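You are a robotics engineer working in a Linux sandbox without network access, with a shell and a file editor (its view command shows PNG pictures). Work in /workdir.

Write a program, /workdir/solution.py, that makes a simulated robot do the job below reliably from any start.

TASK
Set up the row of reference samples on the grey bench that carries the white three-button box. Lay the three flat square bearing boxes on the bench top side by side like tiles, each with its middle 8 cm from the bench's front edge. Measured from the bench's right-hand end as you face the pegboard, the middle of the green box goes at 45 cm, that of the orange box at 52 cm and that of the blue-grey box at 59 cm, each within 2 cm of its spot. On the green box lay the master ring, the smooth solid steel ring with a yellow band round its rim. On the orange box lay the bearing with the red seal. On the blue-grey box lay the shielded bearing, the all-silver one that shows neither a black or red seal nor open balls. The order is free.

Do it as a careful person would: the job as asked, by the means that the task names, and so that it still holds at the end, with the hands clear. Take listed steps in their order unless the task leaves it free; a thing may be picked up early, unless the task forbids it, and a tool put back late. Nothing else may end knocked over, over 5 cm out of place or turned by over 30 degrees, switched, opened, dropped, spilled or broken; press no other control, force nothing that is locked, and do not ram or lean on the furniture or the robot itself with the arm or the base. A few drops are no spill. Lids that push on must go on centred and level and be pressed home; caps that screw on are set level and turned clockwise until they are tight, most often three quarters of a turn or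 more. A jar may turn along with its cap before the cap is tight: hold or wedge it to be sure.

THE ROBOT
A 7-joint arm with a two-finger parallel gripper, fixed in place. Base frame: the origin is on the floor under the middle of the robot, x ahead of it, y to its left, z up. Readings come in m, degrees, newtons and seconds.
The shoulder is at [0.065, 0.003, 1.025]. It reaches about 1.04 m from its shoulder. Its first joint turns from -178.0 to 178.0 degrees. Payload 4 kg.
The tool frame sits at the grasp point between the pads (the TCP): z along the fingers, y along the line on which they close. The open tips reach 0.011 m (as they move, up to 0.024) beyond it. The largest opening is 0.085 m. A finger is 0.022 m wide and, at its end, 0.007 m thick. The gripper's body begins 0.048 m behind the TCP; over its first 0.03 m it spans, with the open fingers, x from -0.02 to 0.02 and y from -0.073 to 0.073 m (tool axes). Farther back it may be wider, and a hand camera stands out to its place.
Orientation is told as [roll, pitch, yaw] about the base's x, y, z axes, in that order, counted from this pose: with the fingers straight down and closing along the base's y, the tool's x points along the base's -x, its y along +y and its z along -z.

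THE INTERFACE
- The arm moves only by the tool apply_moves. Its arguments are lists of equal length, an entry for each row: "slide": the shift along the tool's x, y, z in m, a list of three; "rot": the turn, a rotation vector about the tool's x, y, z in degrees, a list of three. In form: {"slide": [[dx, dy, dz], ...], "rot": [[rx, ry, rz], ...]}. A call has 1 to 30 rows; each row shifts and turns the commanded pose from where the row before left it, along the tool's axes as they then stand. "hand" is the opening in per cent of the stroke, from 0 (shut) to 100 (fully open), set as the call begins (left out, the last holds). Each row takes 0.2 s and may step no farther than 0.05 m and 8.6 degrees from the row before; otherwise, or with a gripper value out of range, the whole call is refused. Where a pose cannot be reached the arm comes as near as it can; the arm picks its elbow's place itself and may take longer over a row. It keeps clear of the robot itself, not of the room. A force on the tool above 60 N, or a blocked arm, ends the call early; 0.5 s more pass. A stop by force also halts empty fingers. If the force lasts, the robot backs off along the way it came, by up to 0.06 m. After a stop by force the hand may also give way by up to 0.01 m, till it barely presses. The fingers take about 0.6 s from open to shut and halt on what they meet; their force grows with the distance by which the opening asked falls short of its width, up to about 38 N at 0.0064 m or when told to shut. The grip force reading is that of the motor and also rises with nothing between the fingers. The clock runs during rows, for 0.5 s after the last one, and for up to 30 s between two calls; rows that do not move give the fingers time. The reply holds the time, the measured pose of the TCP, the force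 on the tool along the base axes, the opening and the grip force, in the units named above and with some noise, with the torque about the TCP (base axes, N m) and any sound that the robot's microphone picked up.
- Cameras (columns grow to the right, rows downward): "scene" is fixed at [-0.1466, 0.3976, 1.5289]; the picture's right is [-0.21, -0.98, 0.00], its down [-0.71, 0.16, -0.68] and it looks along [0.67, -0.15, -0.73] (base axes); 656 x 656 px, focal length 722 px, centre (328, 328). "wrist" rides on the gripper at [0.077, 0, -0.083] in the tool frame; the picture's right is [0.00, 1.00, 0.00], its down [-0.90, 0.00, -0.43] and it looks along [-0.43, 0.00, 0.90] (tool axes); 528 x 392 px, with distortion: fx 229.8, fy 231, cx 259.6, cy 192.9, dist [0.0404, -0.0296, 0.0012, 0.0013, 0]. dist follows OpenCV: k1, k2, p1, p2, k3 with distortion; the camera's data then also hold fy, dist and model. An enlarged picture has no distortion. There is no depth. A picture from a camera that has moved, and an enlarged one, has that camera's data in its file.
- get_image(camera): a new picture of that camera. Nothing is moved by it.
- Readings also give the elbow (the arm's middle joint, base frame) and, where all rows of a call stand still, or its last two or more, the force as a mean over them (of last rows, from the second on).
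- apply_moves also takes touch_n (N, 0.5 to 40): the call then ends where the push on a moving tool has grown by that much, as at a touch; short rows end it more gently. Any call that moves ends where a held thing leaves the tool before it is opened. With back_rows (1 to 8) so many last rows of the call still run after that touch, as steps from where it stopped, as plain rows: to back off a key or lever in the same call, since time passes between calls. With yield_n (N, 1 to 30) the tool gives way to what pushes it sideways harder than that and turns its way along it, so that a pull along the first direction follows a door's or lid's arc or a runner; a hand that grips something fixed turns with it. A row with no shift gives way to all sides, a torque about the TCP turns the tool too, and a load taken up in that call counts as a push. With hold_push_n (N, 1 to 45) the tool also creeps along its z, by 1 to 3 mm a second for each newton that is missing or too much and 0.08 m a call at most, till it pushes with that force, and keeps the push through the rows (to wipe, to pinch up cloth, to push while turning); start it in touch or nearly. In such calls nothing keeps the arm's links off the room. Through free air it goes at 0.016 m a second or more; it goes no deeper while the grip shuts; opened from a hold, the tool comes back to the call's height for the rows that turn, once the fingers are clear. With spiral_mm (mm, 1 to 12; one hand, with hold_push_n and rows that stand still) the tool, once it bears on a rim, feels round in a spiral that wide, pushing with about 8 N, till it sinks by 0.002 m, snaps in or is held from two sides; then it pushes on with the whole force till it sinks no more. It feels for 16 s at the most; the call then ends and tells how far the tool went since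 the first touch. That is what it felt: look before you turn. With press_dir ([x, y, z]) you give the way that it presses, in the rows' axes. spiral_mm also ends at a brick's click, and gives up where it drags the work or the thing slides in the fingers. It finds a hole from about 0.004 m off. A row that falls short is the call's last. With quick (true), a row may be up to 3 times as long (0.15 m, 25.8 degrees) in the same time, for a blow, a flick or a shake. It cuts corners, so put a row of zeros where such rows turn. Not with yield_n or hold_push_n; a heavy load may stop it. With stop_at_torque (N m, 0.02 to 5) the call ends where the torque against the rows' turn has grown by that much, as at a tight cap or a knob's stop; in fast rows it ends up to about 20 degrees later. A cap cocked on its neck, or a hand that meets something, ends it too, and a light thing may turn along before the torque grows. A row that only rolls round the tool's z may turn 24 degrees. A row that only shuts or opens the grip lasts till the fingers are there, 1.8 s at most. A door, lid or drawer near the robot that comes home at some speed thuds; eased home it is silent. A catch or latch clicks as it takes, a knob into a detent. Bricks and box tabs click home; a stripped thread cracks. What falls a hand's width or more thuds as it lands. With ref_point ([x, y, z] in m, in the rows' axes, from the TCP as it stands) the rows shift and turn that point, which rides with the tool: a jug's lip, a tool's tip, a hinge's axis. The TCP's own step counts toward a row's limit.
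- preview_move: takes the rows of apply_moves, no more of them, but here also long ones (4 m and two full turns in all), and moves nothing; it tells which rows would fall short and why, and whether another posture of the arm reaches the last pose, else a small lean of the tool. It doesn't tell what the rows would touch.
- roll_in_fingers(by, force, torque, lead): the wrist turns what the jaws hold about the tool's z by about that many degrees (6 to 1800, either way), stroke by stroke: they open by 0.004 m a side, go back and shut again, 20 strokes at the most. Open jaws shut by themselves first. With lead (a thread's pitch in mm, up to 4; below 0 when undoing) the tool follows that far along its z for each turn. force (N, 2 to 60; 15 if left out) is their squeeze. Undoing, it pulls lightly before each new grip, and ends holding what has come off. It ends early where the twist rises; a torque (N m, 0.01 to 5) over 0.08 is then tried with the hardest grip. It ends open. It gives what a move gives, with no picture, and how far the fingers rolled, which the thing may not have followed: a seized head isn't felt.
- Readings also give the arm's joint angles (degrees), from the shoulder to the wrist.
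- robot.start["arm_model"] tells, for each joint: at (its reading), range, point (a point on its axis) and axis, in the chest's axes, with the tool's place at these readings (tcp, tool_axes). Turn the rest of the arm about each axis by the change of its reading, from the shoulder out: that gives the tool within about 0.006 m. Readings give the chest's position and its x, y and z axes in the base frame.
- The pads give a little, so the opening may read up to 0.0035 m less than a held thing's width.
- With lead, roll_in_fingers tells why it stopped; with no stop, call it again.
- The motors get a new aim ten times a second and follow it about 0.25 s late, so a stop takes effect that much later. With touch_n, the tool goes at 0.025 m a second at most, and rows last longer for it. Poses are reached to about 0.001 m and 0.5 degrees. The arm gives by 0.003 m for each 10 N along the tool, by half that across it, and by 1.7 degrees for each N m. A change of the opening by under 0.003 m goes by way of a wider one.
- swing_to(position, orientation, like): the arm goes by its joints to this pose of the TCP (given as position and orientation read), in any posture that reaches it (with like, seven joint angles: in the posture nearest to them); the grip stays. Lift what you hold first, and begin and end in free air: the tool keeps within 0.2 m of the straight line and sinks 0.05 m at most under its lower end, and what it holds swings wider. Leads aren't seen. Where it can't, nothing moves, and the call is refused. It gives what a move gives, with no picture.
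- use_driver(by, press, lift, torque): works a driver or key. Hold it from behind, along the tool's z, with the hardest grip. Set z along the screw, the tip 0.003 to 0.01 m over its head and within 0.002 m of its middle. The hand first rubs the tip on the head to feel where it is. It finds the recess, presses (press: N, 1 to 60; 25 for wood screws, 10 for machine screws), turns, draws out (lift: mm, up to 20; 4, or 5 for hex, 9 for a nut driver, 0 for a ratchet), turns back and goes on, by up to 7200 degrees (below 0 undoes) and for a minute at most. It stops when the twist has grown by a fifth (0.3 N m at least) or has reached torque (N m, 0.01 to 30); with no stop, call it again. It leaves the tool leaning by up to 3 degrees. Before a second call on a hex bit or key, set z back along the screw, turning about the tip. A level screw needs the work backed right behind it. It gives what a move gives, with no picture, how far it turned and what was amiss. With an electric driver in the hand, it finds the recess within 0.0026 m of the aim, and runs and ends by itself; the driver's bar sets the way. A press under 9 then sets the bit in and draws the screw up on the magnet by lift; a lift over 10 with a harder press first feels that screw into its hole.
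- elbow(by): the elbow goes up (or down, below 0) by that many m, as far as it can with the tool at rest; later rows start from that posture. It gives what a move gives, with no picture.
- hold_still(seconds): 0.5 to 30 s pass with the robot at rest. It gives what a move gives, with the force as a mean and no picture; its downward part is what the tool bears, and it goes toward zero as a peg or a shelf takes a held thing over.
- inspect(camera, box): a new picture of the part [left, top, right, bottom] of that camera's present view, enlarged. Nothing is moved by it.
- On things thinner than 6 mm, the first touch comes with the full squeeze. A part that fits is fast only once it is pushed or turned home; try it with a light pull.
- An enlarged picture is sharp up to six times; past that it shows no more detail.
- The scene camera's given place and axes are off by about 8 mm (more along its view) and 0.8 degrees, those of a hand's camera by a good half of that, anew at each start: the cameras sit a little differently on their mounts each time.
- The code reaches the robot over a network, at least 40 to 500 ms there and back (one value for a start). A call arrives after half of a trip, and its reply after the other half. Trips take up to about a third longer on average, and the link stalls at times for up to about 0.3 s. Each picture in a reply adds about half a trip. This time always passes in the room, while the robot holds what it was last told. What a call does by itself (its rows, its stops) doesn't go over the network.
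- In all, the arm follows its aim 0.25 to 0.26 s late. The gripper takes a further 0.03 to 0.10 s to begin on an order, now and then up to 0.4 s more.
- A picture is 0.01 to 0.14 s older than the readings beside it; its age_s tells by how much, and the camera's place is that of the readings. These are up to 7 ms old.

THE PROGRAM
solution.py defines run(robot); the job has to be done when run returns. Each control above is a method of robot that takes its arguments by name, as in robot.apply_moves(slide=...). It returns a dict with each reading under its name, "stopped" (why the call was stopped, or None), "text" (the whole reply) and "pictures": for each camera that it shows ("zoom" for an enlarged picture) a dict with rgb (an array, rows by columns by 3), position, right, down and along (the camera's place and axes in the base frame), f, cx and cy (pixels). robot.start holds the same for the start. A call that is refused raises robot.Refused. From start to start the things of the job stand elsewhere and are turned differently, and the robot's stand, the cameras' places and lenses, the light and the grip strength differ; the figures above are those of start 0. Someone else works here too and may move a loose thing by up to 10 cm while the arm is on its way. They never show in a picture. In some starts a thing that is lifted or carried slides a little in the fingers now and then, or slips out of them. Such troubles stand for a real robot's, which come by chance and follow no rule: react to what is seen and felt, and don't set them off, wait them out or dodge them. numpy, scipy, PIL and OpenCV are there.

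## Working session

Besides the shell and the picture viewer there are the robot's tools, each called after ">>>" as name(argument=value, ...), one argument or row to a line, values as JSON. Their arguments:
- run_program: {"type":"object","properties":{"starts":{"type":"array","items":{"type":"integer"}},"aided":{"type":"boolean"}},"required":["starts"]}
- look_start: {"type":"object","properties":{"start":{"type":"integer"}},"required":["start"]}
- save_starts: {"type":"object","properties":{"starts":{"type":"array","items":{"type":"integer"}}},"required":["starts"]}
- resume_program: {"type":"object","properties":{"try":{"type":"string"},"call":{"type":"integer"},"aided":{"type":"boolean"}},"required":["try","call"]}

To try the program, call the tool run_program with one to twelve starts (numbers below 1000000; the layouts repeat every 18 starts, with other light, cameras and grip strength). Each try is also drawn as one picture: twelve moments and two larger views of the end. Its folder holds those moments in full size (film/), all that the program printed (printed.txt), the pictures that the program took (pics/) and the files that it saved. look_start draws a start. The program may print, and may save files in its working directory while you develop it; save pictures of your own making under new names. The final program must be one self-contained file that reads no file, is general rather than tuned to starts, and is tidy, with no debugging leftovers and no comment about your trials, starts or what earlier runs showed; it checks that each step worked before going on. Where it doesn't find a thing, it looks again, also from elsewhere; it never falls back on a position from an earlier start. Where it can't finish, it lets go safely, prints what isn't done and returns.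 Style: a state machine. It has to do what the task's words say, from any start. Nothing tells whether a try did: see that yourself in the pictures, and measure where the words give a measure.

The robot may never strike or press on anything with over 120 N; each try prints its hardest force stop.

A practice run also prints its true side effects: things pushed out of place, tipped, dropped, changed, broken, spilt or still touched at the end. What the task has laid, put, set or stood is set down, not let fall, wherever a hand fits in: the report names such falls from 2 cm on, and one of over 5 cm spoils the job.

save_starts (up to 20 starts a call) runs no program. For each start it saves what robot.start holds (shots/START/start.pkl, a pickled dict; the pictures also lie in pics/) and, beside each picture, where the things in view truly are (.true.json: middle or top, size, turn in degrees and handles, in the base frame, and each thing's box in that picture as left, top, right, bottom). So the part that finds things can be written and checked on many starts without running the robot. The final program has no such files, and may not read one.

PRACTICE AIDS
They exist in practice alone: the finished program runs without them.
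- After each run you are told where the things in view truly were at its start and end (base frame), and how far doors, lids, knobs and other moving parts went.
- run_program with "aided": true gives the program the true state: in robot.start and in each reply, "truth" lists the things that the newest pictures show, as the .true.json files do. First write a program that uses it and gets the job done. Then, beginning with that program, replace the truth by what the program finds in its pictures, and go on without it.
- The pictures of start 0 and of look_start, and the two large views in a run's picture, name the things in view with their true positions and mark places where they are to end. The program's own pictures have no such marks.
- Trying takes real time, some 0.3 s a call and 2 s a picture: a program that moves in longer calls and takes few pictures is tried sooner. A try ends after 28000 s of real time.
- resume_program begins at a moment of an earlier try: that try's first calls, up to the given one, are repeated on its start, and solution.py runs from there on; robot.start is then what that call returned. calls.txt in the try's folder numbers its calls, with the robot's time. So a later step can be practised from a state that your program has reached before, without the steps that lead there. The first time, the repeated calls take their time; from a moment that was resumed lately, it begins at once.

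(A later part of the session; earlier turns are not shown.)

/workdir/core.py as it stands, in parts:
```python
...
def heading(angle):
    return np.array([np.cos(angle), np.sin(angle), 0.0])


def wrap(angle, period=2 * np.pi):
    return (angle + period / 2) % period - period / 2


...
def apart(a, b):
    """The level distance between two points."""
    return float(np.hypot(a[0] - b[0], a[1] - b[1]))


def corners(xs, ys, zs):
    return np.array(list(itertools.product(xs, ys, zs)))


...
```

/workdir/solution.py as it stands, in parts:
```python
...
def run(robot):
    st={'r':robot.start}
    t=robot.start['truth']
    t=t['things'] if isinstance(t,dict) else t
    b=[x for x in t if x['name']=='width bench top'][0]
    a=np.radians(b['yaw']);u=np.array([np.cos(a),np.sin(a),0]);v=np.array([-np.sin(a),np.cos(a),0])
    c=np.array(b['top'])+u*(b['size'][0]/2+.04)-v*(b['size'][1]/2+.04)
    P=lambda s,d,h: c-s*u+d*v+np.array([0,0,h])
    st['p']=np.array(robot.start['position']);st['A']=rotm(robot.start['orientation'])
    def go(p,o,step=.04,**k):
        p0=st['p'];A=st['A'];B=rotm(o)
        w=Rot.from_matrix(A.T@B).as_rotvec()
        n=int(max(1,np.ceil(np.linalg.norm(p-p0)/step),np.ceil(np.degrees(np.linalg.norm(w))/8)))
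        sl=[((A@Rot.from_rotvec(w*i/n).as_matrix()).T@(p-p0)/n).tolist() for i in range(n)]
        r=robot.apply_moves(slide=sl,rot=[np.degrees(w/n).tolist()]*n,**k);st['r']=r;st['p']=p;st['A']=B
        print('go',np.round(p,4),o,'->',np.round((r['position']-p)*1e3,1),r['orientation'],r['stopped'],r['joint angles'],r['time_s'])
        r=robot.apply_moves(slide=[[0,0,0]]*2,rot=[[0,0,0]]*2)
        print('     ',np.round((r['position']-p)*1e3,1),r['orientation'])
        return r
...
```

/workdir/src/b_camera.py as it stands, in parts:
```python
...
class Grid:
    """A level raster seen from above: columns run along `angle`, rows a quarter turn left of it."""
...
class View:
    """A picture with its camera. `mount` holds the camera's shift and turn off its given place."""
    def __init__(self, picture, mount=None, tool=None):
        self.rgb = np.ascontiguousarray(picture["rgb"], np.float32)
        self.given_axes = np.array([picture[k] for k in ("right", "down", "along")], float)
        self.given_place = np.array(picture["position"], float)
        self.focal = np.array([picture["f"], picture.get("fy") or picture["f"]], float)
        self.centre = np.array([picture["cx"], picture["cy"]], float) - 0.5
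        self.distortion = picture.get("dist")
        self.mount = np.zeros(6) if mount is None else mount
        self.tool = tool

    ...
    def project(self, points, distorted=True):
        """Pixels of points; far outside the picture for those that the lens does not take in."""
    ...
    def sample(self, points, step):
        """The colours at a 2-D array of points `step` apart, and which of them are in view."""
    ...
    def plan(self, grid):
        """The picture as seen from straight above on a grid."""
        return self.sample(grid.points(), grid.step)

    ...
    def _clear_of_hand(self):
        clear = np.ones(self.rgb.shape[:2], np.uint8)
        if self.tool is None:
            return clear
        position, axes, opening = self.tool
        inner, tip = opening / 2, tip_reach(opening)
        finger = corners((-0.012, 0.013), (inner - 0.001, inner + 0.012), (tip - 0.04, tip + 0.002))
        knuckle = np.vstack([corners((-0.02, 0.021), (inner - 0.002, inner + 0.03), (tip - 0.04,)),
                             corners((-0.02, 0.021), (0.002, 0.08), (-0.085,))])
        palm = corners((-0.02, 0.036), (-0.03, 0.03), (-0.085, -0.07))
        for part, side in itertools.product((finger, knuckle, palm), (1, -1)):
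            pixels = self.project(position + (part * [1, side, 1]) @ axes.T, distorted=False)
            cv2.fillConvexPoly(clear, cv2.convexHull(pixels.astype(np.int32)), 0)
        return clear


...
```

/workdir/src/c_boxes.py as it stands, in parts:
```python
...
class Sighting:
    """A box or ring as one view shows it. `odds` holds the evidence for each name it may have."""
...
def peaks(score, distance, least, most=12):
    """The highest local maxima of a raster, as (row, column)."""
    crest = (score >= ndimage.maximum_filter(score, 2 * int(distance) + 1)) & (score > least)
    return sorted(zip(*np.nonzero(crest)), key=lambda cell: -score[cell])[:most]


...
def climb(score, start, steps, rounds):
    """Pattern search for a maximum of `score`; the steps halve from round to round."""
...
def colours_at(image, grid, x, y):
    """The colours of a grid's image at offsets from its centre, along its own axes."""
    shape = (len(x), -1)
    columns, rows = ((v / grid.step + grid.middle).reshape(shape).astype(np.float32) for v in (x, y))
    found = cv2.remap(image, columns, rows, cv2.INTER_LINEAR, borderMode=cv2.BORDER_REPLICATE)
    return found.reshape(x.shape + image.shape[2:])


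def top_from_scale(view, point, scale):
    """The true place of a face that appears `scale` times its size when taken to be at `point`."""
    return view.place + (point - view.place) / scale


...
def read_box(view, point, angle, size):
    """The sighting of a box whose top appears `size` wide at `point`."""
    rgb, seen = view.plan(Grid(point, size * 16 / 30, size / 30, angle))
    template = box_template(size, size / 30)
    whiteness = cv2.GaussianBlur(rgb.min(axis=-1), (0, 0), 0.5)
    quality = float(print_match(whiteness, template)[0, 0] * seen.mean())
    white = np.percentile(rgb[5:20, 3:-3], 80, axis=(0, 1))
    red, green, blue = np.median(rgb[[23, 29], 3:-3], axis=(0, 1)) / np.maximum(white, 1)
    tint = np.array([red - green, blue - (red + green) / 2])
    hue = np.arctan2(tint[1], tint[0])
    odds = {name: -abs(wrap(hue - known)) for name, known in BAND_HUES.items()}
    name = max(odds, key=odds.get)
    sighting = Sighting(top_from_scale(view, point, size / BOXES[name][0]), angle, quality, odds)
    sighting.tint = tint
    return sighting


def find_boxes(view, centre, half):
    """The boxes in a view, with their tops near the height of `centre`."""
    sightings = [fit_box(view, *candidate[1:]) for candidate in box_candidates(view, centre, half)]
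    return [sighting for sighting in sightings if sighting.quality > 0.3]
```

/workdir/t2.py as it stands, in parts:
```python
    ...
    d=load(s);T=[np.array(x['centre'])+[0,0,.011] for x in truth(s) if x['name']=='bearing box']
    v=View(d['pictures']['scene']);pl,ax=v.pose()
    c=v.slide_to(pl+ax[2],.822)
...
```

View /workdir/view/a.png

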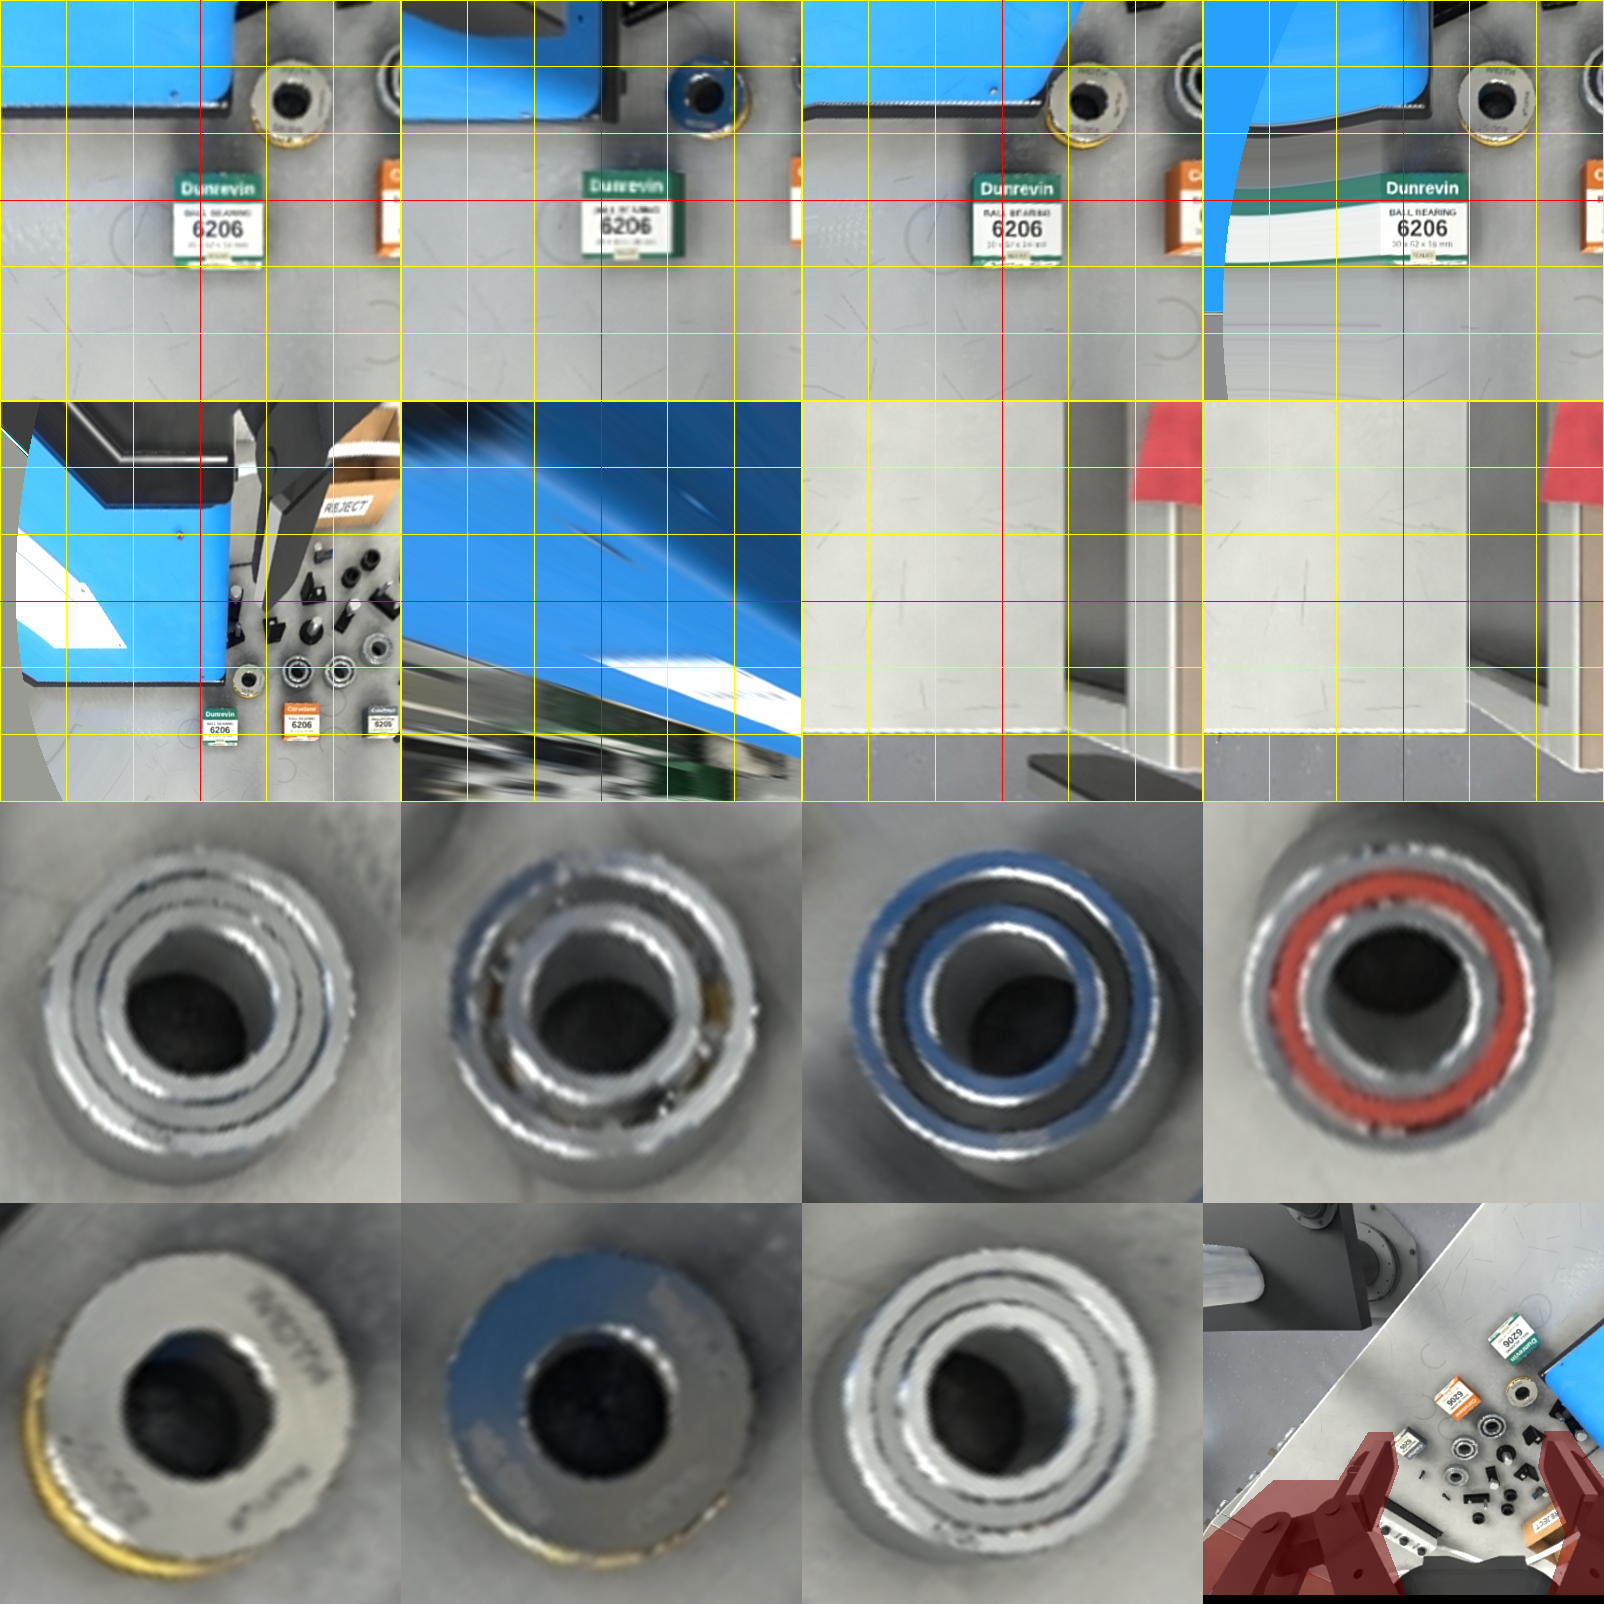

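```bash
cd /workdir; sed -i 's/palm = corners((-0.02, 0.036), (-0.03, 0.03), (-0.085, -0.07))/palm = corners((-0.02, 0.021), (-0.03, 0.03), (-0.085, -0.05))/' src/b_camera.py
python3 - <<'E'
s=open('/workdir/src/c_boxes.py').read()
s=s.replace('''    name = max(odds, key=odds.get)
    sighting = Sighting(top_from_scale(view, point, size / BOXES[name][0]), angle, quality, odds)
    sighting.tint = tint
    return sighting
''','''    top = top_from_scale(view, point, size / BOXES[max(odds, key=odds.get)][0])
    return Sighting(top, angle, quality if np.hypot(*tint) > 0.025 else 0.0, odds)
''').replace("sighting.quality > 0.3","sighting.quality > 0.62")
open('/workdir/src/c_boxes.py','w').write(s)
E
cat > src/d_rings.py <<'E'
# -------------------------------------------------------------------------------------- rings

# The circles on a bearing's face: bore, the two edges of the seal, and rim.
FACE_CIRCLES = np.array([0.0152, 0.0203, 0.0257, 0.0306])
ROUND = np.exp(2j * np.pi * np.arange(72) / 72)


def slopes(rgb, blur):
    """The squared slope of the log colours, as a complex number with twice its direction."""
    image = np.log(np.maximum(cv2.GaussianBlur(rgb, (0, 0), blur), 0) + 25)
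    slope = cv2.Sobel(image, cv2.CV_32F, 1, 0) / 8 + 1j * cv2.Sobel(image, cv2.CV_32F, 0, 1) / 8
    return (slope ** 2).mean(axis=-1)


def ring_candidates(view, centre, half):
    """Places at the height of `centre` with round edges about them and a hole in the middle."""
    grid = Grid(centre, half + 0.035, 0.0015)
    rgb, seen = view.plan(grid)
    edges = slopes(rgb, 0.7)
    edges = edges / (np.abs(edges) + 0.03 ** 2) * seen
    offset = Grid(np.zeros(3), 0.036, grid.step).points() @ [1, 1j, 0]

    def roundness(inner, outer):
        band = (np.abs(offset) >= inner) & (np.abs(offset) <= outer)
        kernel = band * np.exp(2j * np.angle(offset)) / band.sum()
        return sum(cv2.filter2D(part(edges).astype(np.float32), -1, part(kernel).astype(np.float32))
                   for part in (np.real, np.imag))

    score = 0.4 * roundness(0.0135, 0.017) + 0.2 * roundness(0.019, 0.027) + 0.4 * roundness(0.029, 0.0325)
    return [grid.point(column, row) for row, column in peaks(score, 22, 0.3, most=8)]


def fit_ring(view, top):
    """Fits the circles of a ring's face near a guess, and reads which ring it is."""
    grid = Grid(top, 0.05, 0.0005)
    rgb, _ = view.plan(grid)
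    edges = slopes(rgb, 1.0)
    edges = edges / (np.abs(edges) + 0.03 ** 2)
    edges = np.dstack([edges.real, edges.imag]).astype(np.float32)
    weights = np.array([1.0, 0.6, 0.6, 1.0])

    def roundness(fits):
        x, y, scale = fits.T[..., None, None]
        spots = x + 1j * y + scale * FACE_CIRCLES[:, None] * ROUND
        radial = ((colours_at(image, grid, spots.real, spots.imag) @ [1, -1j]) * ROUND ** 2).real
        return radial.mean(axis=2) @ weights * (np.abs(fits[:, 2] - 1) < 0.25)

    image = cv2.GaussianBlur(edges, (0, 0), 1.5)
    shifts = np.linspace(-0.004, 0.004, 7)
    trials = corners(shifts, shifts, np.linspace(0.85, 1.15, 11))
    fit = climb(roundness, trials[np.argmax(roundness(trials))], (0.0006, 0.0006, 0.015), 4)
    return read_ring(view, grid.point(*(fit[:2] / grid.step + grid.middle)), fit[2])


def read_ring(view, point, scale):
    """The sighting of a ring whose face appears at `point`, `scale` times its size."""
    radii = np.arange(0, 0.0405, 0.0005)
    spots = scale * radii[:, None] * ROUND
    rgb, seen = view.sample(point + np.dstack([spots.real, spots.imag, np.zeros(spots.shape)]), 0.0005)
    sighting = Sighting(top_from_scale(view, point, scale), 0.0, 0.0, {"master": 0})
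    sighting.polar, sighting.seen = rgb, seen
    return sighting


def find_rings(view, centre, half):
    """The rings in a view, with their faces near the height of `centre`."""
    sightings = [fit_ring(view, top) for top in ring_candidates(view, centre, half)]
    return sightings


E
cat > src/e_bench.py <<'E'
# -------------------------------------------------------------------------------------- bench

@dataclass
class Bench:
    """The bench top: a point of its front edge (at last its right-hand end) and the way back."""
    corner: np.ndarray
    back: float

    def point(self, from_end, from_front, height=0.0):
        from_end, from_front = np.asarray(from_end)[..., None], np.asarray(from_front)[..., None]
        return (self.corner + from_end * heading(self.back + np.pi / 2)
                + from_front * heading(self.back) + height * UP)

    def from_end(self, point):
        return (point - self.corner) @ heading(self.back + np.pi / 2)

    def from_front(self, point):
        return (point - self.corner) @ heading(self.back)


def edge_points(view, grid):
    """The points of a grid at which a view shows an edge, and twice the angle of its normal."""
    rgb, seen = view.plan(grid)
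    squared = slopes(rgb, 1.0)
    slope = np.sqrt(squared) * 10000
    edges = cv2.Canny(slope.real.astype(np.int16), slope.imag.astype(np.int16), 100, 200, L2gradient=True)
    rows, columns = np.nonzero((edges > 0) & ndimage.binary_erosion(seen, iterations=5))
    return grid.point(columns, rows), np.angle(squared[rows, columns]) + 2 * grid.angle


def find_front_edge(views, grid, things):
    """The longest straight edge between the robot and the things on which the views agree."""
    points, doubled = map(np.concatenate, zip(*(edge_points(view, grid) for view in views)))

    def facing(back):
        return points[np.cos(doubled - 2 * back) > np.cos(0.3)]

    lines = []
    for back in np.radians(np.arange(0, 360, 0.5)):
        nearest = min(thing @ heading(back) for thing in things) - 0.025
        if nearest > 0.15:
            votes, bins = np.histogram(facing(back) @ heading(back), np.arange(0.1, nearest, 0.002))
            votes = np.convolve(votes, np.ones(3), "same")
            lines.append((votes.max(), back, bins[np.argmax(votes)] + 0.001))
    if not lines:
        return None
    _, back, distance = max(lines)
    for band in (0.005, 0.003, 0.002):
        near = facing(back)
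        near = near[np.abs(near @ heading(back) - distance) < band]
        if len(near) * grid.step < 0.4:
            return None
        middle = near.mean(axis=0)
        normal = np.linalg.eigh(np.cov(near[:, :2].T))[1][:, 0]
        back += wrap(np.arctan2(normal[1], normal[0]) - back, np.pi)
        distance = middle @ heading(back)
    return Bench(middle, back)


def find_right_end(view, bench):
    """Where the first line across the bench's front strip lies to the right of the camera."""
    step = 0.001
    along = bench.from_end(view.place) + np.arange(0.1, -0.4, -step)
    rgb, seen = view.sample(bench.point(*np.meshgrid(along, np.arange(0.012, 0.15, step))), step)
    across = np.sqrt(np.maximum(slopes(rgb, 1.2).real, 0))
    seen = ndimage.binary_erosion(seen, iterations=4, border_value=1)
    line = np.percentile(across * seen, 35, axis=0)
    found = np.nonzero((line > 0.012) & (line >= ndimage.maximum_filter1d(line, 9)))[0]
    return float(along[found[0]]) if len(found) else None


E
cat > src/g_arm.py <<'E'
# ---------------------------------------------------------------------------------------- arm

@dataclass
class Pose:
    """The TCP's place, the heading of the camera's side, and the fingers' lean toward that side."""
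    position: np.ndarray
    facing: float
    lean: float = 0.0

    @property
    def axes(self):
        return (Rotation.from_rotvec((self.facing - np.pi) * UP).as_matrix() @ FINGERS_DOWN
                @ Rotation.from_rotvec([0, self.lean, 0]).as_matrix())

    def at(self, position):
        return Pose(np.array(position, float), self.facing, self.lean)

    def at_height(self, z):
        return self.at(at_height(self.position, z))

    def toward(self, other, share):
        return Pose(self.position + share * (other.position - self.position),
                    self.facing + share * (other.facing - self.facing),
                    self.lean + share * (other.lean - self.lean))


class Arm:
    """The robot's controls, in terms of poses."""
    WRIST_TURN = np.radians(155)

    def __init__(self, robot):
        self.robot, self.reading = robot, robot.start
        self.mount = np.zeros(6)
        model = robot.start["arm_model"]
        shoulder, elbow, wrist = (np.array(model["point"][joint]) for joint in (1, 3, 5))
        self.shoulder = at_height(model["point"][0], shoulder[2]) + robot.start["chest position"]
        self.span = np.linalg.norm(elbow - shoulder) + np.linalg.norm(wrist - elbow) - 0.02
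        self.hand_length = np.linalg.norm(model["tcp"] - wrist)

    @property
    def position(self):
        return np.array(self.reading["position"], float)

    @property
    def axes(self):
        return Rotation.from_euler("xyz", self.reading["orientation"], degrees=True).as_matrix() @ FINGERS_DOWN

    @property
    def width(self):
        return self.reading["width"]

    @property
    def pose(self):
        axes = self.axes
        expected = self.bearing(self.position) + np.radians(self.reading["joint angles"][6])
        facing = expected + wrap(np.arctan2(axes[1, 1], axes[0, 1]) + np.pi / 2 - expected)
        return Pose(self.position, facing, float(np.arcsin(axes[:, 2] @ heading(facing))))

    def bearing(self, point):
        return float(np.arctan2(point[1] - self.shoulder[1], point[0] - self.shoulder[0]))

    def facing_at(self, point, facing):
        """A heading, counted so that the wrist gets there from its middle position."""
        return self.bearing(point) + wrap(facing - self.bearing(point))

    def reaches(self, pose):
        wrist = pose.position - self.hand_length * pose.axes[:, 2]
        return (np.linalg.norm(wrist - self.shoulder) < self.span and apart(wrist, self.shoulder) > 0.22
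                and abs(pose.facing - self.bearing(wrist)) < self.WRIST_TURN)

    def within_reach(self, pose):
        """The pose, drawn in toward the shoulder as far as need be."""
        while not self.reaches(pose) and apart(pose.position, self.shoulder) > 0.35:
            pose = pose.at(pose.position - 0.005 * heading(self.bearing(pose.position)))
        return pose

    def move(self, goal, speed=0.2, touch=None, opening=None):
        """Goes straight to a pose; tells why it was stopped, or None."""
        start, axes = self.pose, self.axes
        turn = np.hypot(goal.facing - start.facing, goal.lean - start.lean)
        rows = max(np.linalg.norm(goal.position - start.position) / (0.2 * speed),
                   turn / np.radians(min(7.5, 50 * speed + 2)))
        pace = np.ones(int(rows) + 1)
        if touch is None and rows > 1:
            pace = np.concatenate([[0.25, 0.6], pace[1:], [0.6, 0.25], [0.0]])
        slides, turns, position = [], [], start.position
        for share in np.cumsum(pace) / pace.sum():
            pose = start.toward(goal, share)
            slides.append((axes.T @ (pose.position - position)).tolist())
            turns.append(Rotation.from_matrix(axes.T @ pose.axes).as_rotvec(degrees=True).tolist())
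            position, axes = pose.position, pose.axes
        options = {} if touch is None else {"touch_n": touch}
        if opening is not None:
            options["hand"] = float(np.clip(100 * opening / STROKE, 0, 100))
        for first in range(0, len(slides), 30):
            self.reading = self.robot.apply_moves(slide=slides[first:first + 30],
                                                  rot=turns[first:first + 30], **options)
            if self.reading["stopped"]:
                break
        return self.reading["stopped"]

    def settle(self, goal):
        """Takes out what a move has left over."""
        for _ in range(2):
            if np.linalg.norm(self.position - goal.position) > 0.0008 or abs(self.pose.facing - goal.facing) > 0.006:
                self.move(goal, speed=0.05)

    def swing(self, goal):
        """Goes to a pose by the joints, and ends with the elbow up."""
        turn = Rotation.from_matrix(goal.axes @ FINGERS_DOWN).as_euler("xyz", degrees=True)
        bearing = self.bearing(goal.position)
        like = [np.degrees(bearing), 20, 0, 80, 0, 80, np.degrees(goal.facing - bearing)]
        self.reading = self.robot.swing_to(position=goal.position.tolist(), orientation=turn.tolist(), like=like)

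    def grip(self, opening):
        still = [[0.0, 0.0, 0.0]] * 3
        self.reading = self.robot.apply_moves(slide=still, rot=still,
                                              hand=float(np.clip(100 * opening / STROKE, 0, 100)))

    def look(self):
        picture = self.robot.get_image(camera="wrist")["pictures"]["wrist"]
        return View(picture, self.mount, (self.position, self.axes, self.width))

    def look_closely(self, view, point, half):
        """An enlarged picture of what lies within `half` of a point in the present view."""
        pixels = view.project(point + corners((-half, half), (-half, half), (0,)))
        size = view.rgb.shape[1::-1]
        box = np.concatenate([np.clip(pixels.min(axis=0), 0, np.subtract(size, 40)),
                              np.clip(pixels.max(axis=0), 40, size)])
        picture = self.robot.inspect(camera="wrist", box=[int(edge) for edge in box])["pictures"]["zoom"]
        return View(picture, self.mount, view.tool)

    def look_at_scene(self):
        return View(self.robot.get_image(camera="scene")["pictures"]["scene"])


E
cat > collect.py <<'E'
import pickle
def run(robot):
    arm=Arm(robot);log=[]
    t=robot.start['truth'];t=t['things'] if isinstance(t,dict) else t
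    b=[x for x in t if x['name']=='width bench top'][0]
    back=np.radians(b['yaw']+90)
    bench=Bench(np.array(b['top'])+heading(back-np.pi/2)*(b['size'][0]/2+.038)-heading(back)*(b['size'][1]/2+.038),back)
    boxes=[np.array(x['centre']) for x in t if x['name']=='bearing box']
    def L(tag):
        v=arm.look();log.append((tag,v));return v
    c=np.mean(boxes,0);az=arm.bearing(c);z=.8
    arm.move(arm.pose.at_height(z+.33))
    for k,(side,turn) in enumerate(((0,0),(.09,1.4),(-.07,-1.4))):
        p=arm.within_reach(Pose(at_height(c,z+.33)+side*heading(az+np.pi/2)-.04*heading(az),az+turn))
        if k==0: arm.swing(p)
        else: arm.move(p)
        print(arm.reading['joint angles'],arm.reading['elbow']);L('high')
    s0=bench.from_end(c)
    for s,d,f in ((s0+.03,.22,-np.pi/2),(s0-.05,.25,0),(s0-.1,.25,np.pi/2),(.33,.1,0),(.18,.1,0),(.12,.1,0)):
        p=arm.within_reach(Pose(bench.point(s,d,.17),back+f));arm.move(p)
        print(arm.reading['joint angles'],arm.reading['elbow']);L('low')
    rings={x['name']:np.array(x['centre']) for x in t if 'ring' in x['name'] and 'inner' not in x['name'] and 'box' not in x['name']}
    sh=rings['shielded bearing']
    rings['open bearing']=bench.point(bench.from_end(sh)+.075,bench.from_front(sh)-.045,.008)
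    rings['black sealed bearing']=bench.point(bench.from_end(sh)+.16,bench.from_front(sh)-.045,.008)
    print(rings)
    for n,fs in (('red sealed bearing',(0,)),('shielded bearing',(0,np.pi/2)),('open bearing',(np.pi/2,-np.pi/2)),('black sealed bearing',(-np.pi/2,)),('width master ring',(-np.pi/2,))):
        for f in fs:
            q=at_height(rings[n],z+.1)
            if n=='width master ring': q=q-.035*heading(back+np.pi/2)
            p=arm.within_reach(Pose(q,back+f,-.25 if n=='width master ring' else 0));arm.move(p)
            v=L('hover '+n);log.append(('zoom '+n,arm.look_closely(v,at_height(rings[n],.816),.045)))
    arm.move(arm.pose.at(bench.point(.6,.15,.2)))
    print(arm.reading['joint angles'],arm.reading['elbow'])
    print(robot.elbow(by=.05)['text'])
    pickle.dump({'views':[(tag,{**v.__dict__,'rgb':v.rgb.astype(np.uint8)}) for tag,v in log],'rings':rings,'boxes':boxes,'bench':(bench.corner,bench.back)},open('data.pkl','wb'))
E
cat src/[a-y]_*.py collect.py > solution.py
```

```text
(no output)
```

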